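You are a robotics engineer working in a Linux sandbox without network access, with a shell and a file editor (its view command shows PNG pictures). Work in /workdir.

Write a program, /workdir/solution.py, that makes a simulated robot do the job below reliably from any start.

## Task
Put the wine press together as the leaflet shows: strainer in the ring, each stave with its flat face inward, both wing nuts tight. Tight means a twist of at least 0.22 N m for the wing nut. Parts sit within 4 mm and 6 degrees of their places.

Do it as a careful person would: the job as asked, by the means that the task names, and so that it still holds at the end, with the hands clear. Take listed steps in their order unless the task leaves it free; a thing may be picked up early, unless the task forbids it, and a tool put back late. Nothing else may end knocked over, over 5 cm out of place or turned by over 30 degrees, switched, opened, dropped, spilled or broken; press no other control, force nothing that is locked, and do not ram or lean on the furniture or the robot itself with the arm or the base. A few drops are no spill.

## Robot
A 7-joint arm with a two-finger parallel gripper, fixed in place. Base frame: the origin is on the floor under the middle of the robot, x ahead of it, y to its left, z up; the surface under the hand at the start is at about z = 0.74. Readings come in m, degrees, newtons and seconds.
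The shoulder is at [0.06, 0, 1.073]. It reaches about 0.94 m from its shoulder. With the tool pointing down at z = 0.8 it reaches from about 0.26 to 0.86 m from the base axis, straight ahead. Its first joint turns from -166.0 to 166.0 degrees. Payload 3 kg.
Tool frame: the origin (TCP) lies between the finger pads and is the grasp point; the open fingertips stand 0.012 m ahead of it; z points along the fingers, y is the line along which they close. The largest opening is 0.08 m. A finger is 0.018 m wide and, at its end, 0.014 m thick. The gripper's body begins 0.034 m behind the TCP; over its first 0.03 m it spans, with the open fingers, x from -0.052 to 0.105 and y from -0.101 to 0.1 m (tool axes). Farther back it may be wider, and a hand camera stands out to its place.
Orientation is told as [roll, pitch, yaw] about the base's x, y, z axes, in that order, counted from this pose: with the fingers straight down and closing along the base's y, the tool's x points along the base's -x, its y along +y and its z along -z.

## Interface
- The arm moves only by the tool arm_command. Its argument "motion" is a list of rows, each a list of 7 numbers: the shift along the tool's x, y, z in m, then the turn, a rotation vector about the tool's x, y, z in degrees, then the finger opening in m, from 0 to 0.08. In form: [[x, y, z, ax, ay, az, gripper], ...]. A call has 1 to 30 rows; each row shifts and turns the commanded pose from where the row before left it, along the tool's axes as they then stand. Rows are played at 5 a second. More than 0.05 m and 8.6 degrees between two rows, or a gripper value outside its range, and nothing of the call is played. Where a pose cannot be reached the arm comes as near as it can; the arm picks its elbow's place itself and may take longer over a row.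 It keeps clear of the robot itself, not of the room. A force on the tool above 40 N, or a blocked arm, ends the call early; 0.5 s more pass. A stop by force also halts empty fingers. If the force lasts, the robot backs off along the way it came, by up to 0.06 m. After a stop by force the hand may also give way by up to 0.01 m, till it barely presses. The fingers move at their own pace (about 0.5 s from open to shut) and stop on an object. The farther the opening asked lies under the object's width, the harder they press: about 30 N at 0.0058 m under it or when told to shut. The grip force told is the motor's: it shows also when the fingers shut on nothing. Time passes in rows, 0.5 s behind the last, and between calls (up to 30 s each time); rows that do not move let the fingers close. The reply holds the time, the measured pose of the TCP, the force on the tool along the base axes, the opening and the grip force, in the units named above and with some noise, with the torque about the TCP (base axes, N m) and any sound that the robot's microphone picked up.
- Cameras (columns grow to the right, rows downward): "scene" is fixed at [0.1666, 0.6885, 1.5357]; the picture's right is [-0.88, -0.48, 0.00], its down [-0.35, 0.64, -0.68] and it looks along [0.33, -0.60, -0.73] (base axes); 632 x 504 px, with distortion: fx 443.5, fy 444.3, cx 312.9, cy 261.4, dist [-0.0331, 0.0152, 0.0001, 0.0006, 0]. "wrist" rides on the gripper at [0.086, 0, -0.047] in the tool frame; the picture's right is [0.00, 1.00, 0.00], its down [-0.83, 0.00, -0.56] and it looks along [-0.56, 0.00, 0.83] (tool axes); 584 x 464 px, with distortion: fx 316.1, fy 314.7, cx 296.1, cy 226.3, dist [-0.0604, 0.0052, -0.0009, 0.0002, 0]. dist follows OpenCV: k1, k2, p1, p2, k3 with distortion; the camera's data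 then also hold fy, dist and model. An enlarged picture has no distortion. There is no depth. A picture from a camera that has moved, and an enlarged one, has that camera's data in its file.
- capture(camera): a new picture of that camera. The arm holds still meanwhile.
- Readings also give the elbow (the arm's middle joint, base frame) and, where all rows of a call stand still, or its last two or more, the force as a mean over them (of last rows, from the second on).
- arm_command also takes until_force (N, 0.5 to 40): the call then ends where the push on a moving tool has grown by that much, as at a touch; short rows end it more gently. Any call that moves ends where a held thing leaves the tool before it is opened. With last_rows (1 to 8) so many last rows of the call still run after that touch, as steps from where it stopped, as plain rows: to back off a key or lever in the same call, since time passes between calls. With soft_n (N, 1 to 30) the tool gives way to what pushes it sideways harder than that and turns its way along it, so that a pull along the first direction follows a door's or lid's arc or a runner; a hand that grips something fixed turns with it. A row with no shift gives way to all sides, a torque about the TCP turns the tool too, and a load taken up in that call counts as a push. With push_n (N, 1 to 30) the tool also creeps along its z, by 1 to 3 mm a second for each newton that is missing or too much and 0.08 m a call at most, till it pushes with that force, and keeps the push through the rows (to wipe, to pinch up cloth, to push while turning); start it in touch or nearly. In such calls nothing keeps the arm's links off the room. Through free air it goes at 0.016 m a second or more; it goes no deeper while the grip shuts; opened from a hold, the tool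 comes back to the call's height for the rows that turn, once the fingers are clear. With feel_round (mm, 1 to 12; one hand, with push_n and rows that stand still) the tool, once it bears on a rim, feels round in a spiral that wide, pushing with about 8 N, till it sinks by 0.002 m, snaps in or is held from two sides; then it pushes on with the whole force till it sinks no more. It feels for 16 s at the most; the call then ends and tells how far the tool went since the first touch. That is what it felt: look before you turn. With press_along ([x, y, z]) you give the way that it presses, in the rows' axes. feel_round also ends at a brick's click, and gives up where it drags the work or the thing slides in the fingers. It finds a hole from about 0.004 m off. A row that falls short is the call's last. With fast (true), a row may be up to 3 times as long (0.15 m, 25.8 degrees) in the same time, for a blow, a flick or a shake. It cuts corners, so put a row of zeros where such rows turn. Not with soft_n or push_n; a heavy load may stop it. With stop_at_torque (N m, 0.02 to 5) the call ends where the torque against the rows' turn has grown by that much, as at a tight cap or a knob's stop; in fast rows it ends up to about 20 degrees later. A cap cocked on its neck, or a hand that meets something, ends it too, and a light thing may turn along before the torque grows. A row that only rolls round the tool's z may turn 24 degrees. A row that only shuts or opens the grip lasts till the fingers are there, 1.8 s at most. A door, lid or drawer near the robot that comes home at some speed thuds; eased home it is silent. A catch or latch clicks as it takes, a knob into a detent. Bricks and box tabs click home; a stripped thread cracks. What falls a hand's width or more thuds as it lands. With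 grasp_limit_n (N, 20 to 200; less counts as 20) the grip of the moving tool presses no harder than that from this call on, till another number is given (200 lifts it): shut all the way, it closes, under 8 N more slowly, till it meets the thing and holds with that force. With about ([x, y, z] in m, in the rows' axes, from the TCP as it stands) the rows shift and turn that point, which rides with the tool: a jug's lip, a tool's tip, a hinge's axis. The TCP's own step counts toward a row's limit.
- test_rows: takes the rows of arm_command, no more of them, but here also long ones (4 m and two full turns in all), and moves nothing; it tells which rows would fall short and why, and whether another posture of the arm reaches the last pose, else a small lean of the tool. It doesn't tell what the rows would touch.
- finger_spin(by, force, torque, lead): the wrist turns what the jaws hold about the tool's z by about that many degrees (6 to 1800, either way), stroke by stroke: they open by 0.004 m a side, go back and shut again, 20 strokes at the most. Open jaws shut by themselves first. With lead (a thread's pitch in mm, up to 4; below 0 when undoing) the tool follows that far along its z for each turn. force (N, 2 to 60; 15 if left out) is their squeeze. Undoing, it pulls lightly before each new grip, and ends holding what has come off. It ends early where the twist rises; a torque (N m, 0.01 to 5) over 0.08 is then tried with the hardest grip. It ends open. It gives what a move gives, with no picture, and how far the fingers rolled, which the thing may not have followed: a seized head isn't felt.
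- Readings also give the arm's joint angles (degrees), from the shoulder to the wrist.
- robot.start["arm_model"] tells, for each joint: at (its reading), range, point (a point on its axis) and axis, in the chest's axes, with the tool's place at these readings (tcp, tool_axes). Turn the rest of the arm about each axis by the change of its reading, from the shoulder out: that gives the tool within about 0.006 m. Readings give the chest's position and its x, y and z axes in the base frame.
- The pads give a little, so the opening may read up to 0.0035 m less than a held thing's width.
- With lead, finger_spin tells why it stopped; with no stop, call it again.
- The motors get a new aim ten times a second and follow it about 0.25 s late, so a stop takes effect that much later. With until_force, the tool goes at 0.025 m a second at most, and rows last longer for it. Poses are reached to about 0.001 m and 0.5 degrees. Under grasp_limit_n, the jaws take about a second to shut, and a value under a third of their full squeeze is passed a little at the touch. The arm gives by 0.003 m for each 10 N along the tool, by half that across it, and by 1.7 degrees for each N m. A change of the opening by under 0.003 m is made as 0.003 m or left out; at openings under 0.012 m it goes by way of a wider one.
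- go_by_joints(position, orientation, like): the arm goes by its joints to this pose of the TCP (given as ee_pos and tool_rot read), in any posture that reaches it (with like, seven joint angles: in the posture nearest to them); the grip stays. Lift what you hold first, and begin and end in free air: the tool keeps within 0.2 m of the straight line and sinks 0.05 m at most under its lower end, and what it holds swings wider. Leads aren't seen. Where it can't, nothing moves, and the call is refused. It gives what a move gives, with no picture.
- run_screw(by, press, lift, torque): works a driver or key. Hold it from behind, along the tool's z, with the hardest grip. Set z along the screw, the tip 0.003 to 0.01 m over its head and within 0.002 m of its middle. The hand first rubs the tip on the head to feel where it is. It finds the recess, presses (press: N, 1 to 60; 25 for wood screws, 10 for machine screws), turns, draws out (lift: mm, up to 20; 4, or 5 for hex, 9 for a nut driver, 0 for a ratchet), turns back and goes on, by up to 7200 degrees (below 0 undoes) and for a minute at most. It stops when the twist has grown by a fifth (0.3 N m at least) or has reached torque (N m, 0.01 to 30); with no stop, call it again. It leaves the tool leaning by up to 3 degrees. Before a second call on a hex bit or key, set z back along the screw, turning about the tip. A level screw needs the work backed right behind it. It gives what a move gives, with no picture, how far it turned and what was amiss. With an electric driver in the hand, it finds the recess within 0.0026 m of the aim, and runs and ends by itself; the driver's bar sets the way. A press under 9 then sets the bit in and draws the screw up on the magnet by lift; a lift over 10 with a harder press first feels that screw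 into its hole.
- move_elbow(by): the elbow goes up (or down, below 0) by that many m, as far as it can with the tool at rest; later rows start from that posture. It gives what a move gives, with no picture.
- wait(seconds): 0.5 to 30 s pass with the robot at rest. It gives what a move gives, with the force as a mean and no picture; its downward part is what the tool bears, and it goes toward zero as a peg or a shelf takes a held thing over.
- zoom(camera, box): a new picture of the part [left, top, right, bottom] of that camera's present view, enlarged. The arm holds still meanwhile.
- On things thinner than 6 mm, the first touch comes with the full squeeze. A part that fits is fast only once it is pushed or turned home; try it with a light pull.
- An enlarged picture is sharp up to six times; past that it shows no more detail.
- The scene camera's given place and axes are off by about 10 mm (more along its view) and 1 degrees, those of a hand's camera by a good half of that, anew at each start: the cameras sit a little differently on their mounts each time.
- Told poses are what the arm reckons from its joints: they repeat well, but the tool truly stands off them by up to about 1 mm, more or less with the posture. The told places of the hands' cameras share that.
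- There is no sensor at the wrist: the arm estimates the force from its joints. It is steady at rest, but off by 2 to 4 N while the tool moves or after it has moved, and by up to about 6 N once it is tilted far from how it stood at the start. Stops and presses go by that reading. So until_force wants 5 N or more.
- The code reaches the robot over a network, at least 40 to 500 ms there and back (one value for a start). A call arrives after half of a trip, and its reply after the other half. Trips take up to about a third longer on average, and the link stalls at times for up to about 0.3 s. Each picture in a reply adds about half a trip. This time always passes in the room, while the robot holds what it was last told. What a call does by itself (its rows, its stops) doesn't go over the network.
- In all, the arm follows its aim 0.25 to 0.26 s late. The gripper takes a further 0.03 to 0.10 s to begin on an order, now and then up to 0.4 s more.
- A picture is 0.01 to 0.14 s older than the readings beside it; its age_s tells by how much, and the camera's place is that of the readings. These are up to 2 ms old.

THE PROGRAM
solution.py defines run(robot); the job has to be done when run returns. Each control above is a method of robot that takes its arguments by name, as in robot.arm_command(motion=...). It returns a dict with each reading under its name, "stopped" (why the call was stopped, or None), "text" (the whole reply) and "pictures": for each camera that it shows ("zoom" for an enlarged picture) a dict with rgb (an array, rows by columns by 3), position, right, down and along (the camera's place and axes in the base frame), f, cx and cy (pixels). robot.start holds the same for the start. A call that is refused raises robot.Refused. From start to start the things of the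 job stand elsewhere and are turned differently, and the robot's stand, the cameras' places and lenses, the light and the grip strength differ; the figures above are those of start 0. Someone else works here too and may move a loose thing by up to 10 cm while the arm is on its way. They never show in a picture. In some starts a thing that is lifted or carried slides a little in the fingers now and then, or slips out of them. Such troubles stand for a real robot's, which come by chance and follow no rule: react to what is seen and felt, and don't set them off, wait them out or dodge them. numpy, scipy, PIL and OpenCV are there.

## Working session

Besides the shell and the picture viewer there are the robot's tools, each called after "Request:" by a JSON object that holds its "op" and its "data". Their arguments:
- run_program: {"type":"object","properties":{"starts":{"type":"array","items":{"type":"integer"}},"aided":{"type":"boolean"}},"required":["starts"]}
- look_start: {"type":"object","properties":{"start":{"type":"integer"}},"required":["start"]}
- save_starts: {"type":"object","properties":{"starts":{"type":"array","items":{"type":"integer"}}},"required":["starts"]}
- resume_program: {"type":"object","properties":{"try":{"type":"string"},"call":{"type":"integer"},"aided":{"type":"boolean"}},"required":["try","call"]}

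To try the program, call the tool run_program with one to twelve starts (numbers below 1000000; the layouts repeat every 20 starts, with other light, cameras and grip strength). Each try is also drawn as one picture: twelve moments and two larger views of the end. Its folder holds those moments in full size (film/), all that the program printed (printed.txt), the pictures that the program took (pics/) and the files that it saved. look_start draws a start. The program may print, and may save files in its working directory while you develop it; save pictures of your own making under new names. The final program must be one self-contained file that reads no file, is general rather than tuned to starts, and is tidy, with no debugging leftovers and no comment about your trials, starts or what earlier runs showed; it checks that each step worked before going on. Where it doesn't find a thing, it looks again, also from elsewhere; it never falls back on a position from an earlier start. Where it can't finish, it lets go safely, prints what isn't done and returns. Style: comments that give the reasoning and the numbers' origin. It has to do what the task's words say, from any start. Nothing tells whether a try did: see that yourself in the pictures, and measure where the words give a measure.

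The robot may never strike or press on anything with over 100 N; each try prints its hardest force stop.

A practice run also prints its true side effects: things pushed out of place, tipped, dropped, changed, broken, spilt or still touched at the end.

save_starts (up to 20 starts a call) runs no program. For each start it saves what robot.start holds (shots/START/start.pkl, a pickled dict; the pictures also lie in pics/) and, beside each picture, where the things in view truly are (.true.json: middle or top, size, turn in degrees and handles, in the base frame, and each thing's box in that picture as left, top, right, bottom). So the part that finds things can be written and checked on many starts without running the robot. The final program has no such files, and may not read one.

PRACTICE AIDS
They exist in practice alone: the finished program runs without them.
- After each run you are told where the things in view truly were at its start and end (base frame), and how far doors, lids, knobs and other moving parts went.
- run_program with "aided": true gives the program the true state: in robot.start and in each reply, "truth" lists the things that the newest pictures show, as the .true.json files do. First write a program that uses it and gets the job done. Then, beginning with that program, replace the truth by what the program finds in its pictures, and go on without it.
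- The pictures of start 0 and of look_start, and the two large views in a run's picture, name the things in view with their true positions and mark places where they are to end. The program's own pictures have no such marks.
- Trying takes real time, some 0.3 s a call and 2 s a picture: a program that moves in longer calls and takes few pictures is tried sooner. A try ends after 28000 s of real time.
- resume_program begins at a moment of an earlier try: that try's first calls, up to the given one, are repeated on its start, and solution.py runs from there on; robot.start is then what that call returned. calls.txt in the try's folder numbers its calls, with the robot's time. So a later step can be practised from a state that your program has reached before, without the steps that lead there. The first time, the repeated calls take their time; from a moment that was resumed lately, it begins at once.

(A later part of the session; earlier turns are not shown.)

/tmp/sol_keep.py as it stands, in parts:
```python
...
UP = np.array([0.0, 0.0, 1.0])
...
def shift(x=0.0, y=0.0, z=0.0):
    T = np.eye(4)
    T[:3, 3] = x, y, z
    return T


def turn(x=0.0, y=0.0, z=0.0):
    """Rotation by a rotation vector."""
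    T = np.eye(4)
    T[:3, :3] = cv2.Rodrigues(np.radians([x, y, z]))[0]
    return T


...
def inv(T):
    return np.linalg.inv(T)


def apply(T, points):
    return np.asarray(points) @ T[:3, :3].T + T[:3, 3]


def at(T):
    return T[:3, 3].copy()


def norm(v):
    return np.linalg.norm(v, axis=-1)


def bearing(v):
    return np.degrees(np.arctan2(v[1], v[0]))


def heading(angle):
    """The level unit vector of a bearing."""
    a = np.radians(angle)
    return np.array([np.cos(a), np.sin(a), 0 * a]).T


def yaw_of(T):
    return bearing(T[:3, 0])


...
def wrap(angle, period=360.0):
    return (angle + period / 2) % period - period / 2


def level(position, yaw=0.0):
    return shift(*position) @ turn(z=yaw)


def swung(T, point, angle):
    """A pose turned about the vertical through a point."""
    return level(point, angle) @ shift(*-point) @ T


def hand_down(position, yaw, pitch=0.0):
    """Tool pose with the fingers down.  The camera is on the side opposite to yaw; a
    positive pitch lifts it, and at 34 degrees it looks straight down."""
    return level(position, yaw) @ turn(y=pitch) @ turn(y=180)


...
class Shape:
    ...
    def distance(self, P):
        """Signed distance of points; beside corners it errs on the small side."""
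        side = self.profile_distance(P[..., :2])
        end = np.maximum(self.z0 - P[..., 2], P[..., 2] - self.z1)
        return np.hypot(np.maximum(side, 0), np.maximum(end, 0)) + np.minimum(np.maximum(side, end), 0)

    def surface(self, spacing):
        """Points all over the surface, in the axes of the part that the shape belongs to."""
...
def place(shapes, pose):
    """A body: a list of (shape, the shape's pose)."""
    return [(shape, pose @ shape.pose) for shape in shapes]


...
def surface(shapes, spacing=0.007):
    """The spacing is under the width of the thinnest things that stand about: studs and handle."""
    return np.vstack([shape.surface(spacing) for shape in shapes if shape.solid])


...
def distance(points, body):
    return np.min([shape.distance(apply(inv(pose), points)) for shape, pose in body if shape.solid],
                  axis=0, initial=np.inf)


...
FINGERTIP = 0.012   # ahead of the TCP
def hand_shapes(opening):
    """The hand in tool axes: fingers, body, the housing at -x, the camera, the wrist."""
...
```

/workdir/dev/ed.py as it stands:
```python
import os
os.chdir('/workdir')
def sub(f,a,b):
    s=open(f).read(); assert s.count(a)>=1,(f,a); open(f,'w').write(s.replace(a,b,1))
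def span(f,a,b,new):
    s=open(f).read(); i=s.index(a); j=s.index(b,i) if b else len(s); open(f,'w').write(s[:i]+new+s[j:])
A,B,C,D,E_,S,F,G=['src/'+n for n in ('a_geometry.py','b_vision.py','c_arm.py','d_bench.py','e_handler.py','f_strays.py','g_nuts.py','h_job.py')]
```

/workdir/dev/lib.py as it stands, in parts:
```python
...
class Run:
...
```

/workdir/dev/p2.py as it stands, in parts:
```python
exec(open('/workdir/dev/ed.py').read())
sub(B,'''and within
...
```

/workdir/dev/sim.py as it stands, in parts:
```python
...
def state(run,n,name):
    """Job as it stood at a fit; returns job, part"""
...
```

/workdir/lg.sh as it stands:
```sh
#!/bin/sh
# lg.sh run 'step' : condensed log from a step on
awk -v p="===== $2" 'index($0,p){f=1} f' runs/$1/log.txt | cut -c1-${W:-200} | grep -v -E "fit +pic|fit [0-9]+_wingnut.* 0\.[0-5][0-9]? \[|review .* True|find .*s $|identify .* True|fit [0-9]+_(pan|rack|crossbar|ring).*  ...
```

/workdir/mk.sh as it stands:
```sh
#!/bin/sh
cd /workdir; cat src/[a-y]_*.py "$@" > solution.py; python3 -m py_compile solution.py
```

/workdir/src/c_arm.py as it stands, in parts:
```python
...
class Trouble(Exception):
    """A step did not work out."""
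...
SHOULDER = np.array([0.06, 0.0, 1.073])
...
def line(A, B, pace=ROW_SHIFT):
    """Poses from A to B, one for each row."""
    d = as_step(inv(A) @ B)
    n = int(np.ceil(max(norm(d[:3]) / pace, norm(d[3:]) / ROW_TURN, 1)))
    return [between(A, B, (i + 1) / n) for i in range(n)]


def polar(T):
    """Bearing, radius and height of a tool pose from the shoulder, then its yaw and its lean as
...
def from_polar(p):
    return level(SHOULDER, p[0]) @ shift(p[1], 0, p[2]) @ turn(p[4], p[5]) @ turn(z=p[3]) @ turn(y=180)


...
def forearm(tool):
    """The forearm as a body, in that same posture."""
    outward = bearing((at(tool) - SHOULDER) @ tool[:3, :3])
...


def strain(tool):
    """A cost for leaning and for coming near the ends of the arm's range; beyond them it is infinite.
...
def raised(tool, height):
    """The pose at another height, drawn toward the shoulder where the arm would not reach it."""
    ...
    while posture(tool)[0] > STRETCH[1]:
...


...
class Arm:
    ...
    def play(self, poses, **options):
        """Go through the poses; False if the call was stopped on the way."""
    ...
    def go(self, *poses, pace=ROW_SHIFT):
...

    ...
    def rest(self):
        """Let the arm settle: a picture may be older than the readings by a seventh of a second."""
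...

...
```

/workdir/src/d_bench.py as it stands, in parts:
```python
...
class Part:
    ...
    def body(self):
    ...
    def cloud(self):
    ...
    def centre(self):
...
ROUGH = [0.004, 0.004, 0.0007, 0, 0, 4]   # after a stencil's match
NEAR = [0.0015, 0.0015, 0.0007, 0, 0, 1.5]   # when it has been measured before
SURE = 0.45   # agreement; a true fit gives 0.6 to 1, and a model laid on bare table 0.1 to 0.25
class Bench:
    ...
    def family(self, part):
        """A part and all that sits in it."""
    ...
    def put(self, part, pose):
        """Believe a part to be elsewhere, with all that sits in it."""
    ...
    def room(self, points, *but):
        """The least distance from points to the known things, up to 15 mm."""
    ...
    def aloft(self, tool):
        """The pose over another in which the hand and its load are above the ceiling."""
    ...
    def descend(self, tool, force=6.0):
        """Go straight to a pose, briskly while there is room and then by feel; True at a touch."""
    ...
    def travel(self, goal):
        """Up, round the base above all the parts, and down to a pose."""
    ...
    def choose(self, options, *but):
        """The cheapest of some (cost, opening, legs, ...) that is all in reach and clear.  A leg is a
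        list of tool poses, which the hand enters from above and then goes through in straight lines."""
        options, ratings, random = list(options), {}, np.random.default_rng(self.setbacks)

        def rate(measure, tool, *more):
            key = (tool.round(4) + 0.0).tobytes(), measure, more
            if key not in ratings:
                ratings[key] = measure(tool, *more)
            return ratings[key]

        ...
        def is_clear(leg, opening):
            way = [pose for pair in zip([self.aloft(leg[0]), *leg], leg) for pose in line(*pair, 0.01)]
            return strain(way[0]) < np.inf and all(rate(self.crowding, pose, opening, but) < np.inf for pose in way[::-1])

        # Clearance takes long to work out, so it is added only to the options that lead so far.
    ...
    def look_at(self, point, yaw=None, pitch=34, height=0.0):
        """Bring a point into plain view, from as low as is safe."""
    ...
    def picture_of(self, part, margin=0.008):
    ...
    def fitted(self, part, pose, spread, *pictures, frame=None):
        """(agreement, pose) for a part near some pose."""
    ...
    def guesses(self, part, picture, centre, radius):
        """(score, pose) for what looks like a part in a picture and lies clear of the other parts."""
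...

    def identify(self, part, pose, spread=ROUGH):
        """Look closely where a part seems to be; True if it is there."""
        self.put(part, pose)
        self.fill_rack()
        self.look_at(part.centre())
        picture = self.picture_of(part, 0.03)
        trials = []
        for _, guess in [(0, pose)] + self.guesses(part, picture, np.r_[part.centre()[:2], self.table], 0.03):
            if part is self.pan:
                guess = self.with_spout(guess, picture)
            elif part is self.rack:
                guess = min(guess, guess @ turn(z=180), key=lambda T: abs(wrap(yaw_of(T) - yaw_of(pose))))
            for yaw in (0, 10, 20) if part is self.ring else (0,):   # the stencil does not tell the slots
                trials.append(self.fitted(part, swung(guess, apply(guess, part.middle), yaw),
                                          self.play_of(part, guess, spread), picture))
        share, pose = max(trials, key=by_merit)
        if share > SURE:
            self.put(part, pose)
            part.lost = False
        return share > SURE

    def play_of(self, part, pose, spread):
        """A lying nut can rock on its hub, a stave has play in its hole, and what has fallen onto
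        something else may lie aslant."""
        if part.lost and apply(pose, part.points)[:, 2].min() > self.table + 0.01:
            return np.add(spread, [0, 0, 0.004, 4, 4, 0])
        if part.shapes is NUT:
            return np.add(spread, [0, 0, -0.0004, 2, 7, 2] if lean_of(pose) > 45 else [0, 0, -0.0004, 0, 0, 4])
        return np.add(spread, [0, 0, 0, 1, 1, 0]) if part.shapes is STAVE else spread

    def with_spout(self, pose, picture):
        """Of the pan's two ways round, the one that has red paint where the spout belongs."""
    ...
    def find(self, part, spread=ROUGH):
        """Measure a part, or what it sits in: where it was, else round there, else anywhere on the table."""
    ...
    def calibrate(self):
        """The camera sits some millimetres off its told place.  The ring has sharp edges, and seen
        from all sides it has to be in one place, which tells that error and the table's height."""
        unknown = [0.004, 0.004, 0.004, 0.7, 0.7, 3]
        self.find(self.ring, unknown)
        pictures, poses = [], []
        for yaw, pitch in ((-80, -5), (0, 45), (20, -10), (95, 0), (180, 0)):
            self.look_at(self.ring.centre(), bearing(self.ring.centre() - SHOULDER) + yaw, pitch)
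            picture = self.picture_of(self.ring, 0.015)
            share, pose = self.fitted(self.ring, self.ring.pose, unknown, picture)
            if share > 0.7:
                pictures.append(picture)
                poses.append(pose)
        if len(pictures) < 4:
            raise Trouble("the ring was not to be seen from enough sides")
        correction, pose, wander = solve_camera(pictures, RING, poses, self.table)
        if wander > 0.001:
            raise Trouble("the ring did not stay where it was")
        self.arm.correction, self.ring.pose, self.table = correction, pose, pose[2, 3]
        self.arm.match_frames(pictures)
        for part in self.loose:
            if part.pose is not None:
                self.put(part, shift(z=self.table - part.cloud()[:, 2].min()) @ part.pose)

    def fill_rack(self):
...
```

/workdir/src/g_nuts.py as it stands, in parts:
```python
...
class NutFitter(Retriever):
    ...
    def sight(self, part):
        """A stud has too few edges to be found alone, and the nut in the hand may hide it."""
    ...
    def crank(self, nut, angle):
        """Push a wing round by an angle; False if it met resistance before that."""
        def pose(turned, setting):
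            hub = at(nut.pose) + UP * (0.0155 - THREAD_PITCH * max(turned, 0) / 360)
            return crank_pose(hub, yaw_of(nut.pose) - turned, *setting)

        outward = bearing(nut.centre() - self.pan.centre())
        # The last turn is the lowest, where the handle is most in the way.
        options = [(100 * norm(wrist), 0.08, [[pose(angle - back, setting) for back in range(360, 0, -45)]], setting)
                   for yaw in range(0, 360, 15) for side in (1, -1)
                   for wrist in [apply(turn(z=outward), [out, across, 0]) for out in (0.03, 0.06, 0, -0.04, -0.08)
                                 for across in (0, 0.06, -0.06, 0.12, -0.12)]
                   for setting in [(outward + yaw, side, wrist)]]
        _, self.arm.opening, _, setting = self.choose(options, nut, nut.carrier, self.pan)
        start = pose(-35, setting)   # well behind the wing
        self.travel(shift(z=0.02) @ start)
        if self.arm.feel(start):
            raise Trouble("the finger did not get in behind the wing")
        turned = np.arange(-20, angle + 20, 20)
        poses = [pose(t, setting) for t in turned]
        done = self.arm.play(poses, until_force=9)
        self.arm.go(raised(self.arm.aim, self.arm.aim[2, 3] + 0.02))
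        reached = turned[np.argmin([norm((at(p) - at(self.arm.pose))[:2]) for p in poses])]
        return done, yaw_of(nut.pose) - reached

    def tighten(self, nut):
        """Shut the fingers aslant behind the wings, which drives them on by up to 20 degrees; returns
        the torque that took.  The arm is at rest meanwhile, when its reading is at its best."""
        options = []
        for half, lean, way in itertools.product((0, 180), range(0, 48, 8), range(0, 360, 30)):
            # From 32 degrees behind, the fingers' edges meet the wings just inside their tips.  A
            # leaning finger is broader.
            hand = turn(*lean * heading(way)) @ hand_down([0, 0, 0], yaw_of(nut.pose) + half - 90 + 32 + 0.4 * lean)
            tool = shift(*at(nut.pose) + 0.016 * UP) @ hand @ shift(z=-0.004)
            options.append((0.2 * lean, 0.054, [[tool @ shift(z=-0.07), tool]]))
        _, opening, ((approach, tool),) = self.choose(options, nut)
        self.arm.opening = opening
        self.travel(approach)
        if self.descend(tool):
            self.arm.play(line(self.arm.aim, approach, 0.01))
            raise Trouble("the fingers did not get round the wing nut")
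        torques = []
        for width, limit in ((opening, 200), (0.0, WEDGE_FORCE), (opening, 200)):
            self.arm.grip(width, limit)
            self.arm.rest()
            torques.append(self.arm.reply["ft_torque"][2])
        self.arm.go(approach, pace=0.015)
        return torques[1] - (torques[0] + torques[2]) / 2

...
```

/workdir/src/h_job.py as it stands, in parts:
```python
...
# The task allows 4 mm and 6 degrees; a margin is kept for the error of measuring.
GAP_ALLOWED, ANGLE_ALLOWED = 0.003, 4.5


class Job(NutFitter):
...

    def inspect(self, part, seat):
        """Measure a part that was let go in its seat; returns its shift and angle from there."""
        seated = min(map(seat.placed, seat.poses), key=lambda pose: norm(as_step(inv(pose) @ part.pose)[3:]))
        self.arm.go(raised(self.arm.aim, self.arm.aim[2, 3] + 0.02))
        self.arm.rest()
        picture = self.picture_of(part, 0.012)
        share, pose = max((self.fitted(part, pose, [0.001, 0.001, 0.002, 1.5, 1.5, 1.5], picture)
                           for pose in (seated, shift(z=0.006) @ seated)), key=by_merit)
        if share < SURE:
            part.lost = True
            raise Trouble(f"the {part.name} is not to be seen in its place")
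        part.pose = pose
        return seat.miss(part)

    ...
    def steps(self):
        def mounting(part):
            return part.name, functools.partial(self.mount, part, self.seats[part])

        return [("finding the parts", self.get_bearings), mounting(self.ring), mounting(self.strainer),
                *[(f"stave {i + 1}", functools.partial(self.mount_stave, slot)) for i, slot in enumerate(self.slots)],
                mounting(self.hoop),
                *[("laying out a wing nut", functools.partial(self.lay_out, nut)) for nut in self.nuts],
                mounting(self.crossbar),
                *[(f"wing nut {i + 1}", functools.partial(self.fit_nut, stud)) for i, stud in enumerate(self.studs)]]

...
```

```bash
cd /workdir && W=170 ./lg.sh 034_start4 "laying out a wing nut 0" | grep -v "fit .*wingnut" | head -150; grep "fit .*crossbar" runs/034_start4/log.txt | tail -22 | cut -c1-150
```

```text
1049.6 ===== laying out a wing nut 0
1049.6   choose 0.4s cost 0 open 0.012 [[0.63, -28.01, 15.97, 30.02]]
1057.5   choose 34.1s cost 100 open 0.058 [[0.59, 67.62, -20.34, 8.37], [0.42, -87.01, 21.97, 1.15], [0.42, 94.0, -29.93, -2.09]]
1101.8   feel False left [0.1 0.  0.3] | p [0.4974 0.4022 0.7558] pol [ 67. -20.   8.] F [0.3, -1.5, 1.9] T [0.09, 0.3, 0.09] w 0.0577 
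1105.0   grip 0.0 23.7 | p [0.4973 0.4024 0.7558] pol [ 67. -20.   8.] F [0.3, -1.3, 1.8] T [0.09, 0.32, 0.08] w 0.0452 
1106.5 take wing nut 49s 
1106.5 !! choose no pose of the hand is both in reach and clear
1106.5 !! bring no pose of the hand is both in reach and clear
1106.5 !! set_in no pose of the hand is both in reach and clear
1106.5 !! set_down no pose of the hand is both in reach and clear
1106.5 !! lay_out no pose of the hand is both in reach and clear
1109.9 recover  2s 
1109.9 ===== laying out a wing nut 1
1109.9   choose 1.2s cost 403 open 0.051 [[0.6, 108.68, -20.79, -7.13], [0.6, -72.0, 28.53, 9.27]]
1117.3 bring  9s 
1128.1   feel False left [-0.   0.2  0.1] | p [-0.0576  0.5905  0.7631] pol [108. -21.  -7.] F [0.4, -0.7, 0.2] T [-0.03, 0.28, 0.05] w 0.0452 
1129.5 set_in  18s 
1132.2   grip 0.057 0.0 | p [-0.0575  0.5905  0.7633] pol [108. -21.  -7.] F [0.2, -0.6, 0.5] T [-0.07, 0.27, 0.04] w 0.0573 
1133.7 let_go  2s 
1133.7   choose 0.3s cost 0 open 0.057 [[0.6, 85.82, -33.91, 2.48]]
1138.3 set_down wing nut 24s 
1138.3 lay_out wing nut 24s 
1138.3 ===== laying out a wing nut 0
1138.3   choose 0.9s cost 0 open 0.057 [[0.43, 84.13, -33.82, 3.48]]
1148.4   choose 3.2s cost 10 open 0.058 [[0.43, -1.13, -0.27, -13.49], [0.57, 99.71, -49.28, -8.43]]
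1172.7   feel False left [ 0.  -0.2  0.1] | p [0.488  0.0155 0.7553] pol [ -2.  -0. -12.] F [1.1, -0.8, 1.6] T [0.02, 0.14, 0.12] w 0.0573 
1175.8   grip 0.0 23.6 | p [0.4879 0.0154 0.7554] pol [ -2.  -0. -12.] F [1.1, -0.8, 1.6] T [-0.02, 0.14, 0.11] w 0.0452 
1177.4 take wing nut 18s 
1177.4   choose 0.6s cost 10 open 0.051 [[0.57, 69.58, -46.95, 17.57]]
1185.4 bring  11s 
1195.0   feel False left [ 0.1 -0.4  0.4] | p [ 0.6226 -0.096   0.7706] pol [ 70. -47.  17.] F [-0.2, 1.1, 0.2] T [-0.05, -0.01, 0.03] w 0.0452 
1201.9   feel False left [ 0.3 -0.2 -0.4] | p [ 0.6223 -0.0966  0.7622] pol [ 70. -46.  17.] F [-1.0, 0.1, -0.5] T [-0.25, 0.05, 0.19] w 0.0452 
1203.2 set_in  22s 
1205.9   grip 0.057 0.1 | p [ 0.6223 -0.0967  0.7624] pol [ 70. -46.  17.] F [-1.0, 0.0, -0.3] T [-0.23, 0.04, 0.21] w 0.0573 
1207.7 let_go  2s 
1207.7   choose 0.2s cost 0 open 0.057 [[0.57, 85.6, -33.9, 2.61]]
1212.4 set_down wing nut 46s 
1212.4 lay_out wing nut 52s 
1212.4 ===== crossbar 0
1212.4   choose 0.8s cost 0 open 0.040 [[0.63, 53.51, 0.0, -0.0], [0.38, -37.98, -0.0, -0.0]]
1235.4   grip 0.0 23.9 | p [0.144  0.6249 0.8588] pol [54. -0.  0.] F [0.3, 0.4, 0.3] T [0.1, 0.2, 0.02] w 0.0199 
1236.9 take crossbar 14s 
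1236.9   choose 0.5s cost 0 open 0.026 [[0.38, 142.06, -0.14, -0.02]]
1243.5 bring  8s 
1258.5   feel True left [ 0.3 -0.2 -2.3] | p [0.3059 0.2945 0.9986] pol [142.  -0.  -0.] F [1.1, -1.1, -4.6] T [-0.02, 0.16, 0.12] w 0.0199 stopped in row 1: the force on
1259.8 set_in  23s 
1263.4   grip 0.027 0.0 | p [0.3072 0.2943 0.9985] pol [142.  -0.  -0.] F [1.7, -1.1, 1.1] T [0.11, 0.26, 0.18] w 0.0269 
1265.1 let_go  4s 
1267.8 inspect crossbar 2s (array([ 0.0008, -0.0001,  0.0005]), np.float64(0.091431895791591))
1267.8 ===== wing nut 1 0
1267.8   choose 0.4s cost 0 open 0.027 [[0.56, 147.76, -18.14, -28.76]]
1274.3   choose 3.7s cost 5 open 0.058 [[0.6, 107.2, 20.89, 6.46], [0.52, -3.96, 3.66, 52.87]]
1299.2   feel False left [ 0.4  0.3 -0.5] | p [-0.0598  0.586   0.7567] pol [108.  21.   7.] F [-0.1, -1.7, -0.4] T [0.1, 0.1, 0.22] w 0.0581 
1302.4   grip 0.0 23.7 | p [-0.0597  0.5861  0.7568] pol [108.  21.   7.] F [0.1, -1.6, -0.2] T [0.1, 0.09, 0.21] w 0.0445 
1303.9 take wing nut 20s 
1303.9   choose 0.7s cost 5 open 0.050 [[0.51, 115.41, -47.76, -22.71]]
1311.6 bring  11s 
1321.8   feel False left [ 0.2 -0.3 -0.4] | p [0.0193 0.5063 0.7687] pol [116. -48. -23.] F [-0.5, 0.7, 0.0] T [-0.21, 0.29, 0.21] w 0.0445 
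1330.1   feel False left [ 0.2  0.2 -1.2] | p [0.0195 0.5059 0.7602] pol [115. -47. -22.] F [1.1, -1.0, 5.0] T [-0.16, 0.29, 0.3] w 0.0441 
1331.4 set_in  25s 
1334.1   grip 0.056 0.1 | p [0.0195 0.5061 0.7592] pol [115. -47. -22.] F [1.4, -0.1, 1.3] T [-0.13, 0.45, 0.51] w 0.0562 
1335.6 let_go  2s 
1335.6   choose 0.2s cost 0 open 0.056 [[0.49, 115.56, -30.67, -14.67]]
1340.6 set_down wing nut 50s 
1340.6   choose 2.1s cost 0 open 0.058 [[0.51, 131.25, 15.04, 13.19], [0.47, 130.15, 15.29, 12.9]]
1361.7   feel False left [-0.3  1.   0.4] | p [0.0207 0.506  0.764 ] pol [131.  15.  13.] F [-0.2, -0.2, -0.1] T [0.11, -0.01, -0.05] w 0.0593 
1364.9   grip 0.0 23.9 | p [0.0204 0.5062 0.7643] pol [131.  15.  13.] F [-0.7, -0.1, -1.7] T [-0.06, 0.15, -0.08] w 0.0452 
1366.5 take wing nut 15s 
1366.5   choose 0.6s cost 0 open 0.051 [[0.47, 115.01, 18.03, 8.41]]
1373.2   fit 459_stud pic 216  0.74 [-0.4  0.1  0. ][ 0. -0.  0.] [[0.4081 0.3157 0.9362] yaw 12.0 lean 0.0]
1373.2 bring  10s 
1380.9   fit 464_stud pic 219  0.74 [1.5 0.7 0. ][-0. -0.  0.] [[0.4094 0.3164 0.9362] yaw 12.0 lean 0.0]
1387.4   feel False left [-0.3 -0.6 -2.7] | p [0.4116 0.3181 0.9602] pol [165.   5.  20.] F [4.6, 1.1, 0.7] T [0.09, 0.28, -0.1] w 0.0452 
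1394.7   STOP 5 {'until_force': 5} | p [0.4119 0.3151 0.9601] pol [115.  19.   9.] F [5.4, 0.0, 0.6] T [0.01, 0.05, 0.16] w 0.0452 stopped in row 4: the force on the tool
1397.2 thread_takes  28s True
1397.2 set_in  62s 
1400.3   grip 0.057 0.1 | p [0.412  0.315  0.9601] pol [115.  19.   9.] F [2.0, -0.8, 1.6] T [0.01, 0.06, 0.14] w 0.0573 
1402.0 let_go  6s 
1402.0   choose 0.3s cost 0 open 0.080 [[0.47, 118.66, -13.16, -7.2]]
1406.4 see_nut wing nut 5s 0.006968288099731934
1406.4   choose 3.9s cost 3 open 0.080 [[0.51, 139.52, -1.97, 5.6]]
1418.6   feel False left [-0.6 -0.2 -0. ] | p [0.4223 0.3489 0.9559] pol [140.  -3.   7.] F [0.7, -1.2, 1.3] T [-0.05, 0.19, -0.08] w 0.08 
1445.2 crank wing nut 58s (True, np.float64(-112.31396709086408))
1445.2   choose 0.2s cost 0 open 0.080 [[0.46, 149.22, -7.68, -12.89]]
1450.7 see_nut wing nut 5s 0.0023990174621415505
1450.7   choose 3.6s cost 3 open 0.080 [[0.52, 139.22, -1.2, 3.31]]
1463.0   feel False left [-0.6  0.2 -0.4] | p [0.4213 0.3464 0.9513] pol [140.  -3.   7.] F [0.2, 0.6, 0.5] T [-0.13, 0.22, 0.13] w 0.08 
1476.2   STOP 55 {'until_force': 9} | p [0.4215 0.347  0.9488] pol [140.  -3.   7.] F [-0.6, -0.8, 1.0] T [-0.17, 0.12, 0.07] w 0.08 stopped in row 8: the force on the to
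1477.6 crank wing nut 37s (False, np.float64(-435.96431880163055))
1477.6   choose 0.3s cost 0 open 0.080 [[0.46, 149.22, -7.68, -12.89]]
1482.9 see_nut wing nut 5s -0.00011381680270938777
1482.9   choose 1.3s cost 2 open 0.054 [[0.47, 1.12, 1.7, 7.82]]
1497.7   feel False left [-0.3 -0.2  0.4] | p [0.4093 0.3171 0.9462] pol [1. 2. 8.] F [1.3, -0.7, 0.1] T [-0.05, 0.29, 0.12] w 0.0538 
1500.2   grip 0.054 0.1 | p [0.4092 0.3171 0.9463] pol [1. 2. 8.] F [1.2, -0.8, 0.5] T [-0.02, 0.31, 0.12] w 0.0538 
1505.0   grip 0.0 16.6 | p [0.4095 0.3171 0.9466] pol [2. 1. 8.] F [0.9, -0.2, 0.5] T [-0.25, 0.13, 0.58] w 0.0215 
1509.1   grip 0.054 0.1 | p [0.4096 0.317  0.9466] pol [1. 2. 8.] F [0.6, -1.2, -0.5] T [-0.12, 0.16, 0.07] w 0.0538 
1512.5 tighten wing nut 22s 0.4650000000000001
1512.5 ===== wing nut 2 0
1512.5   choose 0.3s cost 0 open 0.054 [[0.59, 56.36, -28.31, 18.84]]
1521.0   choose 2.5s cost 0 open 0.058 [[0.57, 74.11, -28.85, 8.21], [0.31, 49.82, -22.92, 19.36]]
1539.9   feel False left [ 0.4 -0.   0.2] | p [ 0.6258 -0.0832  0.7638] pol [ 74. -29.   8.] F [0.3, 0.1, -0.8] T [-0.16, 0.29, -0.11] w 0.0581 
1542.6   grip 0.0 24.2 | p [ 0.6259 -0.083   0.764 ] pol [ 74. -29.   8.] F [0.4, 0.1, -0.7] T [-0.17, 0.28, -0.1] w 0.0452 
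1544.4 take wing nut 13s 
1544.4   choose 0.6s cost 0 open 0.051 [[0.31, 49.59, -22.98, 19.44]]
1555.5   UNTWIST [-0.2  0.6  0.2][ 0.   0.1 -0.1] [62.3, -45.7, 0.4, 154.8, 0.1, 70.9, -99.6] | p [0.2019 0.2741 1.0989] pol [99. -0. -0.] F [2.2, -0.2, 0.6] T [0.02, 0.4
1558.8   fit 539_stud pic 233  0.83 [ 0.1 -0.2  0. ][ 0. -0. -0.] [[0.2053 0.2725 0.9361] yaw 12.1 lean 0.0]
1558.8 bring  16s 
1568.4   fit 562_stud pic 236  0.0 [0. 0. 0.][ 0. -0.  0.] [[0.205  0.2726 0.9362] yaw 12.0 lean 0.0]
1576.8   feel False left [ 0.1  0.1 -1.7] | p [0.2025 0.2734 0.958 ] pol [ 99. -30.  -5.] F [-0.5, 0.0, 4.6] T [-0.27, 0.22, 0.18] w 0.0452 
1584.6   STOP 6 {'until_force': 5} | p [0.2043 0.275  0.9579] pol [ 50. -23.  20.] F [-1.0, -0.1, -0.7] T [-0.08, 0.14, 0.2] w 0.0452 stopped in row 6: the force on the t
1587.1 thread_takes  23s True
1587.1 set_in  62s 
1589.8   grip 0.057 0.0 | p [0.2043 0.275  0.9578] pol [ 50. -23.  20.] F [-0.6, -0.3, -0.1] T [-0.13, 0.16, 0.2] w 0.0573 
1591.3 let_go  5s 
1591.3   choose 1.3s cost 0 open 0.080 [[0.32, 58.04, -12.73, 7.94]]
1595.3 see_nut wing nut 9s 0.006252434587431077
1595.3   choose 4.0s cost 8 open 0.080 [[0.31, 140.33, -23.37, 6.8]]
1609.1   feel False left [ 0.   0.6 -0.6] | p [0.1868 0.2805 0.9425] pol [139. -23.   7.] F [0.5, 0.3, 0.9] T [-0.19, 0.18, 0.09] w 0.08 
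1636.8 crank wing nut 66s (True, np.float64(-1592.9414201352631))
1636.8   choose 0.3s cost 0 open 0.080 [[0.29, 87.58, -14.99, 0.63]]
1643.4 see_nut wing nut 6s 0.001603285197019244
1643.4   choose 3.3s cost 7 open 0.080 [[0.32, 134.14, -8.9, 11.07]]
1656.6   feel False left [0.7 0.2 0.1] | p [0.1825 0.2816 0.9385] pol [139. -17.  12.] F [0.8, -0.2, 0.8] T [-0.22, 0.46, 0.18] w 0.08 
1669.8   STOP 44 {'until_force': 9} | p [0.1953 0.281  0.9351] pol [141. -19.  10.] F [0.2, 1.7, -1.3] T [-0.44, 0.16, -0.03] w 0.08 stopped in row 6: the force on the to
1671.2 crank wing nut 32s (False, np.float64(-803.5308141272365))
1671.2   choose 0.2s cost 0 open 0.080 [[0.3, 87.59, -14.99, 0.63]]
1677.7 see_nut wing nut 6s -0.0003580888284931971
1677.7   choose 1.3s cost 5 open 0.054 [[0.3, 144.14, -20.55, 12.4]]
1689.9   feel False left [-0.6  0.1 -0.2] | p [0.2034 0.2588 0.9458] pol [144. -21.  12.] F [0.5, 0.6, 0.1] T [-0.2, 0.39, -0.05] w 0.0538 
1692.4   grip 0.054 0.1 | p [0.2033 0.2589 0.946 ] pol [144. -21.  12.] F [0.4, 0.3, 0.1] T [-0.17, 0.39, -0.02] w 0.0538 
1697.0   grip 0.0 18.4 | p [0.2035 0.2627 0.9451] pol [145. -20.  12.] F [3.2, 12.7, -3.5] T [-0.07, 0.03, 0.44] w 0.0203 
1701.5   grip 0.054 0.0 | p [0.2038 0.2626 0.9452] pol [145. -20.  12.] F [-0.5, 0.2, -1.8] T [-0.18, 0.16, -0.06] w 0.0538 
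1705.0 tighten wing nut 23s 0.485
1707.8 recover  1s 
 526.1   fit 135_crossbar pic 86  0.93 [ 0.3 -0.5 -0.4][0.  0.  0.1] [[0.1447 0.6247 0.7402] yaw 135.9 lean 0.0]
 550.1   fit 140_crossbar pic 90  0.85 [ 0.9 -0.7 -0.4][ 0.   0.  -0.1] [[0.1452 0.6244 0.7402] yaw 135.8 lean 0.0]
 725.3   fit 175_crossbar pic 120  0.83 [ 0.7 -0.4 -0.4][ 0.   0.  -0.1] [[0.1451 0.6248 0.7401] yaw 135.8 lean 0.0]
 911.1   fit 212_crossbar pic 150  0.87 [ 0.6 -0.8 -0.4][ 0.   0.  -0.1] [[0.1449 0.6244 0.7401] yaw 135.7 lean 0.0]
1222.8   fit 365_crossbar pic 192  0.84 [ 0.2 -0.5  0.2][ 0.  0. -0.] [[0.1445 0.6247 0.7407] yaw 135.8 lean 0.0]
1222.8   fit 366_crossbar pic 193  0.88 [ 0.1 -0.6  0.3][0. 0. 0.] [[0.1445 0.6245 0.7409] yaw 135.8 lean 0.0]
1229.0   fit 367_crossbar pic 194  0.86 [-0.   0.2 -0. ][ 0.  0. -0.] [[0.1445 0.6247 0.7408] yaw 135.8 lean 0.0]
1243.5   fit 368_crossbar pic 195 HELD 0.85 [-0.3  0.1  0. ][-0.  -0.2  0. ] [[0.3629 0.2665 0.952 ] yaw -168.1 lean 0.3]
1249.3   fit 370_crossbar pic 198 HELD 0.82 [-0.  -0.3 -0.2][ 0. -0.  0.] [[0.3631 0.2659 0.9516] yaw -167.7 lean 0.2]
1259.8   fit 372_crossbar pic 200 HELD 0.9 [-0.8 -0.2  0.3][ 0.  -0.3  0.1] [[0.3075 0.294  0.8807] yaw -167.8 lean 0.1]
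1267.8   fit 373_crossbar pic 201  0.84 [0.7 0.  0.5][-0.1 -0.   0.1] [[0.3074 0.2942 0.8806] yaw -167.8 lean 0.1]
1267.8   fit 374_crossbar pic 201  0.83 [ 0.9  0.1 -5.2][-0.1  0.   0.1] [[0.3076 0.2943 0.881 ] yaw -167.8 lean 0.1]
1373.2   fit 458_crossbar pic 215  0.84 [ 0.1 -0.2  0.1][-0.   0.  -0.2] [[0.3076 0.294  0.8807] yaw -167.9 lean 0.1]
1380.9   fit 463_crossbar pic 218  0.8 [-0.2  0.  -0. ][-0.  0. -0.] [[0.3073 0.294  0.8807] yaw -167.9 lean 0.1]
1406.4   fit 465_crossbar pic 220  0.76 [ 0.4  0.4 -0.1][ 0.  -0.   0.2] [[0.3077 0.2944 0.8806] yaw -167.7 lean 0.1]
1450.7   fit 478_crossbar pic 222  0.82 [-0.  -0.4  0. ][-0.  0. -0.] [[0.3076 0.294  0.8806] yaw -167.8 lean 0.1]
1482.9   fit 491_crossbar pic 224  0.84 [-0.   0.4  0.1][ 0. -0.  0.] [[0.3076 0.2944 0.8807] yaw -167.7 lean 0.1]
1558.8   fit 538_crossbar pic 232  0.7 [ 0.   0.1 -0.2][-0.   0.  -0.1] [[0.3076 0.2945 0.8805] yaw -167.8 lean 0.1]
1568.4   fit 561_crossbar pic 235  0.68 [-0.3 -0.   0.1][-0.   0.  -0.1] [[0.3074 0.2945 0.8807] yaw -167.9 lean 0.1]
1595.3   fit 563_crossbar pic 237  0.8 [-3.9 -7.2 -0.1][ 0.  -0.   5.3] [[0.3035 0.2873 0.8806] yaw -162.6 lean 0.1]
1643.4   fit 576_crossbar pic 239  0.79 [ 0.6  0.3 -0.2][-0.   0.  -0.1] [[0.3041 0.2876 0.8804] yaw -162.7 lean 0.1]
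1677.7   fit 589_crossbar pic 241  0.74 [-0.3 -0.1 -0.2][ 0. -0.  0.] [[0.3038 0.2875 0.8802] yaw -162.7 lean 0.1]
```

```bash
cd /workdir/dev && grep -E " (158[4-9]|159[0-5])\.[0-9] s" ../runs/034_start4/calls.txt; cat > t25.py <<'EOF'
from sim import *
j,p=state('034_start4',236,'stud')
R=Run('034_start4')
f=[f for f in R.fits if f[0]==234 and f[7]][-1]; print(at(f[5]),polar(f[5]))
a=polar(hand_down([0.2043,0.275,0.9578],0)); a[3:]=50,-23,20; t=from_polar(a)
def why(tool,opening):
    out=[]
    for k,sh in enumerate(hand_shapes(opening)):
        pts=apply(tool,surface([sh],.003))
        for q in (j.pan,j.crossbar): 
            d=distance(pts,q.body()); out.append((round(float(d.min()),4),k,q.name,apply(inv(q.pose),pts[d.argmin()]).round(3).tolist()))
    return min(out)
for dz in np.arange(0,.11,.01): print(round(dz,2),why(shift(z=dz)@t,.057), round(min(distance(q.cloud(),forearm(shift(z=dz)@t)).min() for q in(j.pan,j.crossbar)),3))
f=[f for f in R.fits if f[0]==237][-1]; print(at(f[5]),polar(f[5]))
EOF
python3 t25.py
```

```text
954 1584.6 s arm_command
955 1586.0 s arm_command
956 1587.1 s arm_command
957 1588.5 s arm_command
958 1589.8 s arm_command
959 1591.3 s arm_command
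960 1591.8 s test_rows
961 1594.0 s arm_command
962 1595.3 s arm_command
963 1595.8 s zoom
[0.2027 0.2732 0.9681] [ 62.424    0.3082  -0.1049  99.4662 -30.3415  -4.6931]
0.0 (0.0053, 4, 'crossbar', [0.067, -0.012, 0.115]) 0.141
0.01 (0.0062, 3, 'crossbar', [0.066, -0.011, 0.111]) 0.151
0.02 (0.0012, 3, 'crossbar', [0.065, -0.007, 0.113]) 0.16
0.03 (-0.0027, 3, 'crossbar', [0.062, -0.004, 0.118]) 0.169
0.04 (-0.0039, 2, 'crossbar', [0.061, 0.001, 0.116]) 0.179
0.05 (-0.0039, 2, 'crossbar', [0.061, 0.001, 0.119]) 0.188
0.06 (0.0021, 2, 'crossbar', [0.065, -0.004, 0.126]) 0.198
0.07 (0.0107, 2, 'crossbar', [0.066, -0.009, 0.133]) 0.207
0.08 (0.0194, 2, 'crossbar', [0.066, -0.011, 0.142]) 0.216
0.09 (0.0287, 2, 'crossbar', [0.066, -0.011, 0.152]) 0.225
0.1 (0.0383, 2, 'crossbar', [0.066, -0.011, 0.162]) 0.235
[0.1986 0.2831 1.0378] [ 63.9179   0.3152  -0.0352  57.5762 -13.2815   7.627 ]
```

```bash
cd /workdir && cat > /tmp/e3.py <<'EOF'
exec(open('/workdir/dev/ed.py').read())
sub(D,'''            way = [pose for pair in zip([self.aloft(leg[0]), *leg], leg) for pose in line(*pair, 0.01)]
            return strain(way[0]) < np.inf and all(rate(self.crowding, pose, opening, but) < np.inf for pose in way[::-1])
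''','''            stops = [self.aloft(leg[0]), *leg, self.aloft(leg[-1])]
            return strain(stops[0]) < np.inf and all(rate(self.crowding, pose, opening, but) < np.inf
                                                     for pair in zip(stops, stops[1:]) for pose in line(*pair, 0.01))
''')
sub(D,'''        list of tool poses, which the hand enters from above and then goes through in straight lines."""''',
'''        list of tool poses: the hand enters it from above, goes through it in lines, and leaves it upward."""''')
span(D,"    def identify(","    def play_of(",'''    def recognise(self, part, spread):
        """(agreement, pose, picture) for a part in view that is up to 3 cm from where it is believed to be."""
        picture, trials = self.picture_of(part, 0.03), []
        for _, guess in [(0, part.pose)] + self.guesses(part, picture, np.r_[part.centre()[:2], self.table], 0.03):
            if part is self.pan:
                guess = self.with_spout(guess, picture)
            elif part is self.rack:
                guess = min(guess, guess @ turn(z=180), key=lambda T: abs(wrap(yaw_of(T) - yaw_of(part.pose))))
            elif part is self.ring:
                guess = level(at(guess), yaw_of(part.pose))
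            for yaw in (0, 10, -10) if part is self.ring else (0,):   # the stencil does not tell the slots
                trials.append(self.fitted(part, swung(guess, apply(guess, part.middle), yaw),
                                          self.play_of(part, guess, spread), picture))
        return *max(trials, key=by_merit), picture

    def identify(self, part, pose, spread=ROUGH):
        """Look closely where a part seems to be; True if it is there."""
        self.put(part, pose)
        self.fill_rack()
        self.look_at(part.centre())
        share, pose, _ = self.recognise(part, spread)
        if share > SURE:
            self.put(part, pose)
            part.lost = False
        return share > SURE

''')
sub(D,'''            picture = self.picture_of(self.ring, 0.015)
            share, pose = self.fitted(self.ring, self.ring.pose, unknown, picture)
            if share > 0.7:
''','''            share, pose, picture = self.recognise(self.ring, unknown)
            if share > 0.75:   # with its slots in the wrong place, a fit reaches 0.7
''')
# crank: every pose is a leg of its own
sub(F,'''        # The last turn is the lowest, where the handle is most in the way.
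        options = [(100 * norm(wrist), 0.08, [[pose(angle - back, setting) for back in range(360, 0, -45)]], setting)''',
'''        # The last turn is the lowest, where the handle is most in the way.  The finger may have to
        # leave anywhere on it.
        options = [(100 * norm(wrist), 0.08, [[pose(angle - back, setting)] for back in range(360, 0, -45)], setting)''')
span(F,"        options = []\n        for half, lean, way","        self.arm.opening = opening\n",'''        options = []
        for half, lean, way, behind, lift in itertools.product((0, 180), range(0, 48, 8), range(0, 360, 30), (32, 39),
                                                               (0, 0.004, 0.008)):
            # From 32 degrees behind, the fingers' edges meet the wings just inside their tips.  A
            # leaning finger is broader.  The other choices are for where the handle is in the way.
            hand = turn(*lean * heading(way)) @ hand_down([0, 0, 0], yaw_of(nut.pose) + half - 90 + behind + 0.4 * lean)
            tool = shift(*at(nut.pose) + (0.016 + lift) * UP) @ hand @ shift(z=-0.004)
            approach = raised(tool @ shift(z=-0.03), tool[2, 3] + 0.03)
            options.append((0.2 * lean + 2 * (behind - 32) + 2000 * lift, 0.054, [[approach, tool, approach]]))
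        _, opening, ((approach, tool, _),) = self.choose(options, nut)
''')
sub(G,"    def inspect(",'''    def draw_nearer(self):
        """Draw the pan in, with the fingertips inside the ring, if a stud is too far out for its nut to
        be turned.  That is done once, and by less than the 5 cm that would count as out of place."""
        pan, ring = self.pan, self.ring
        excess = max(norm((at(stud.pose) - SHOULDER)[:2]) for stud in self.studs) - FARTHEST_STUD
        ways = [(min(excess, most), heading(bearing(SHOULDER - at(pan.pose)) + side))
                for most in (0.04, 0.025) for side in (0, 25, -25)]
        ways = [(by, way) for by, way in ways if self.room(pan.cloud() + by * way, *self.family(pan)) > 0.012]
        if excess < 0.01 or pan.attempts or not ways:
            return
        (by, way), pan.attempts = ways[0], 1
        tips = [hand_down(at(ring.pose) + 0.004 * UP, yaw, pitch) @ shift(z=-FINGERTIP)
                for yaw in range(0, 360, 15) for pitch in (0, 10, -10)]
        # The shut fingertips meet the ring's wall 34 mm from its middle.
        _, self.arm.opening, ((start, _),) = self.choose((0, 0.0, [[tip, shift(*0.028 * way) @ tip]]) for tip in tips)
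        self.travel(self.aloft(start))
        self.arm.rest()
        if not self.sight(ring) or self.descend(start):
            raise Trouble("the ring is no longer where it was")
        self.arm.play(line(start, shift(*(0.034 + by) * way) @ start, 0.004))
        self.put(pan, shift(*max((at(self.arm.pose) - at(start)) @ way - 0.034, 0) * way) @ pan.pose)
        self.arm.go(shift(*-0.01 * way) @ self.arm.aim)
        self.find(pan)
        self.identify(ring, ring.pose, NEAR)

    def inspect(''')
sub(G,'''GAP_ALLOWED, ANGLE_ALLOWED = 0.003, 4.5
''','''GAP_ALLOWED, ANGLE_ALLOWED = 0.003, 4.5
FARTHEST_STUD = 0.71   # from the shoulder; up to there the hand can lean every way to pass the handle
''')
sub(G,'''mounting(self.ring), mounting(self.strainer),
''','''mounting(self.ring),
                ("drawing the pan into reach", self.draw_nearer), mounting(self.strainer),
''')
EOF
python3 /tmp/e3.py && ./mk.sh && grep -n "stave does not go in" -B45 runs/034_start14/log.txt | grep -v "fit .*\(pan\|rack\|crossbar\)" | cut -c1-190 | tail -50
```

```text
530- 766.9   fit 271_stave pic 172 HELD 0.57 [0.  0.  0.1][ 0.  0. -0.] [[0.4511 0.3594 0.8053] yaw -87.9 lean 0.3]
531- 766.9   fit 272_stave pic 172 HELD 0.43 [0.2 0.  3.6][ 0.  0. -0.] [[0.4507 0.3593 0.7968] yaw -87.9 lean 0.3]
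532- 769.8   feel False left [-0.   0.2  0.3] | p [0.4486 0.3574 0.8969] pol [-41.   1.   2.] F [3.1, -0.4, -1.6] T [-0.15, 0.01, 0.02] w 0.0124 
533- 770.9   fit 273_stave pic 173 HELD 0.53 [0.  0.  0.2][-0. -0.  0.] [[0.4489 0.3591 0.812 ] yaw -87.9 lean 0.2]
534- 770.9   fit 274_stave pic 173 HELD 0.53 [0.  0.  0.2][-0. -0.  0.] [[0.4489 0.3591 0.812 ] yaw -87.9 lean 0.2]
535- 770.9   fit 275_stave pic 173 HELD 0.32 [0.1 0.  3.2][-0. -0.  0.] [[0.4485 0.3589 0.803 ] yaw -87.9 lean 0.2]
536- 770.9   fit 276_ring pic 174  0.92 [-0.   0.   0.2][ 0.  -0.  -0.2] [[0.4464 0.4163 0.7855] yaw -28.0 lean 0.2]
537- 775.0   feel True left [ -0.2   0.4 -18.2] | p [0.4462 0.3572 0.8905] pol [-41.   1.   2.] F [0.7, 1.0, 0.1] T [-0.02, 0.22, 0.01] w 0.0124 stopped in row 3: the force on the tool chang
538- 776.1   fit 277_stave pic 175 HELD 0.61 [-0.  -0.  -0.3][0. 0. 0.] [[0.4461 0.359  0.8053] yaw -87.9 lean 0.3]
539- 776.1   fit 278_stave pic 175 HELD 0.6 [-0.  -0.  -0.3][0. 0. 0.] [[0.4461 0.359  0.8053] yaw -87.9 lean 0.3]
540- 776.1   fit 279_stave pic 175 HELD 0.4 [0.1 0.  2.6][0. 0. 0.] [[0.4457 0.3589 0.7962] yaw -87.9 lean 0.3]
541- 779.0   feel False left [0.9 0.1 0.1] | p [0.4475 0.3575 0.8974] pol [-41.   1.   3.] F [0.2, 1.2, -2.2] T [-0.19, 0.11, 0.15] w 0.0124 
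542- 780.1   fit 280_stave pic 176 HELD 0.63 [0. 0. 0.][0. 0. 0.] [[0.4474 0.3593 0.8122] yaw -87.9 lean 0.3]
543- 780.1   fit 281_stave pic 176 HELD 0.63 [0. 0. 0.][0. 0. 0.] [[0.4474 0.3593 0.8122] yaw -87.9 lean 0.3]
544- 780.1   fit 282_stave pic 176 HELD 0.4 [0.1 0.  3. ][0. 0. 0.] [[0.447  0.3592 0.8032] yaw -87.9 lean 0.3]
545- 780.1   fit 283_ring pic 177  0.87 [0.2 0.5 0. ][ 0.  -0.  -2.8] [[0.4465 0.4168 0.7855] yaw -30.8 lean 0.2]
546- 784.2   feel True left [ -0.2  -0.3 -19.1] | p [0.447  0.3604 0.8916] pol [-44.   1.   2.] F [0.6, 0.5, -0.3] T [-0.09, -0.02, 0.12] w 0.0124 stopped in row 3: the force on the tool cha
547- 785.3   fit 284_stave pic 178 HELD 0.9 [0.  0.  0.5][-0.  0. -0.] [[0.4471 0.3622 0.807 ] yaw -90.8 lean 0.3]
548- 788.1   feel False left [ 0.  -0.2 -0.5] | p [0.4456 0.3582 0.8975] pol [-44.   1.   2.] F [1.6, 0.2, -2.0] T [-0.13, 0.14, 0.17] w 0.0124 
549- 789.1   fit 285_stave pic 179 HELD 0.53 [-0.  -0.  -0.3][-0. -0. -0.] [[0.446  0.3597 0.8122] yaw -90.8 lean 0.3]
550- 789.1   fit 286_stave pic 179 HELD 0.56 [-0.  -0.  -0.3][-0. -0. -0.] [[0.446  0.3597 0.8121] yaw -90.8 lean 0.3]
551- 789.1   fit 287_stave pic 179 HELD 0.43 [0.1 0.  2.9][-0. -0. -0.] [[0.4456 0.3596 0.8033] yaw -90.8 lean 0.3]
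552- 789.1   fit 288_ring pic 180  0.91 [-0.4 -0.8  0. ][ 0. -0. -1.] [[0.4461 0.416  0.7856] yaw -31.8 lean 0.2]
553- 793.0   feel True left [ -0.1   0.2 -19.4] | p [0.4431 0.355  0.8917] pol [-45.   2.   3.] F [1.2, 0.4, 0.1] T [-0.01, 0.14, -0.02] w 0.0124 stopped in row 2: the force on the tool chan
554- 794.1   fit 289_stave pic 181 HELD 0.58 [0.  0.  0.3][-0. -0. -0.] [[0.443  0.3568 0.8071] yaw -91.8 lean 0.4]
555- 794.1   fit 290_stave pic 181 HELD 0.58 [0.  0.  0.3][-0. -0. -0.] [[0.443  0.3568 0.8071] yaw -91.8 lean 0.4]
556- 794.1   fit 291_stave pic 181 HELD 0.53 [0.2 0.  3.4][-0. -0. -0.] [[0.4425 0.3567 0.7982] yaw -91.8 lean 0.4]
557- 797.0   feel False left [ 0.3 -0.1 -0.5] | p [0.4439 0.3574 0.8976] pol [-45.   1.   2.] F [0.9, 0.6, -1.5] T [-0.19, 0.14, 0.09] w 0.0124 
558- 798.1   fit 292_stave pic 182 HELD 0.62 [-0. -0. -0.][ 0. -0. -0.] [[0.4444 0.3588 0.8128] yaw -91.8 lean 0.2]
559- 798.1   fit 293_stave pic 182 HELD 0.62 [-0. -0. -0.][ 0. -0. -0.] [[0.4444 0.3588 0.8128] yaw -91.8 lean 0.2]
560- 798.1   fit 294_stave pic 182 HELD 0.4 [0.1 0.  3. ][ 0. -0. -0.] [[0.444  0.3587 0.8039] yaw -91.8 lean 0.2]
561- 798.1   fit 295_ring pic 183  0.89 [-0. -0. -0.][ 0.  -0.  -0.9] [[0.4461 0.416  0.7855] yaw -32.6 lean 0.2]
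562- 802.2   feel True left [ -0.1   0.2 -18.3] | p [0.4422 0.3592 0.8904] pol [-46.   1.   3.] F [1.1, 1.5, 0.0] T [-0.27, 0.11, 0.11] w 0.0124 stopped in row 3: the force on the tool chang
563- 803.3   fit 296_stave pic 184 HELD 0.56 [-0. -0. -0.][-0. -0. -0.] [[0.4424 0.3607 0.8057] yaw -92.8 lean 0.1]
564- 803.3   fit 297_stave pic 184 HELD 0.56 [-0. -0. -0.][-0. -0. -0.] [[0.4424 0.3607 0.8057] yaw -92.8 lean 0.1]
565- 803.3   fit 298_stave pic 184 HELD 0.45 [0.1 0.  3.1][-0. -0. -0.] [[0.442  0.3606 0.7968] yaw -92.8 lean 0.1]
566- 806.2   feel False left [ 0.1 -0.  -0.2] | p [0.4432 0.3573 0.8973] pol [-46.   1.   2.] F [0.1, 1.1, -2.3] T [-0.19, 0.13, -0.02] w 0.0124 
567- 807.3   fit 299_stave pic 185 HELD 0.34 [-0.1 -0.  -1.6][-0. -0.  0.] [[0.4432 0.359  0.8109] yaw -92.8 lean 0.2]
568- 807.3   fit 300_stave pic 185 HELD 0.4 [-0.3 -0.1 -5.3][-0. -0.  0.] [[0.4431 0.3589 0.8073] yaw -92.8 lean 0.2]
569- 807.3   fit 301_stave pic 185 HELD 0.33 [0.1 0.  2.9][-0. -0.  0.] [[0.4429 0.3589 0.8035] yaw -92.8 lean 0.2]
570- 807.3   fit 302_ring pic 186  0.91 [-0.   1.  -0.3][ 0.  -0.  -2.1] [[0.4461 0.417  0.7852] yaw -34.7 lean 0.2]
571- 811.3   feel True left [ -0.3  -0.3 -20. ] | p [0.4426 0.3566 0.8918] pol [-48.   2.   2.] F [1.3, 0.8, -0.4] T [-0.28, 0.18, 0.22] w 0.0124 stopped in row 2: the force on the tool chan
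572- 812.4   fit 303_stave pic 187 HELD 0.71 [-0.  -0.  -0.2][0. 0. 0.] [[0.4432 0.3587 0.8069] yaw -94.5 lean 0.4]
573- 812.4   fit 304_stave pic 187 HELD 0.69 [-0.  -0.  -0.2][0. 0. 0.] [[0.4432 0.3587 0.8069] yaw -94.5 lean 0.4]
574- 812.4   fit 305_stave pic 187 HELD 0.48 [0.1 0.  2.9][0. 0. 0.] [[0.4428 0.3586 0.798 ] yaw -94.5 lean 0.4]
575: 813.6 !! set_in the stave does not go in
```

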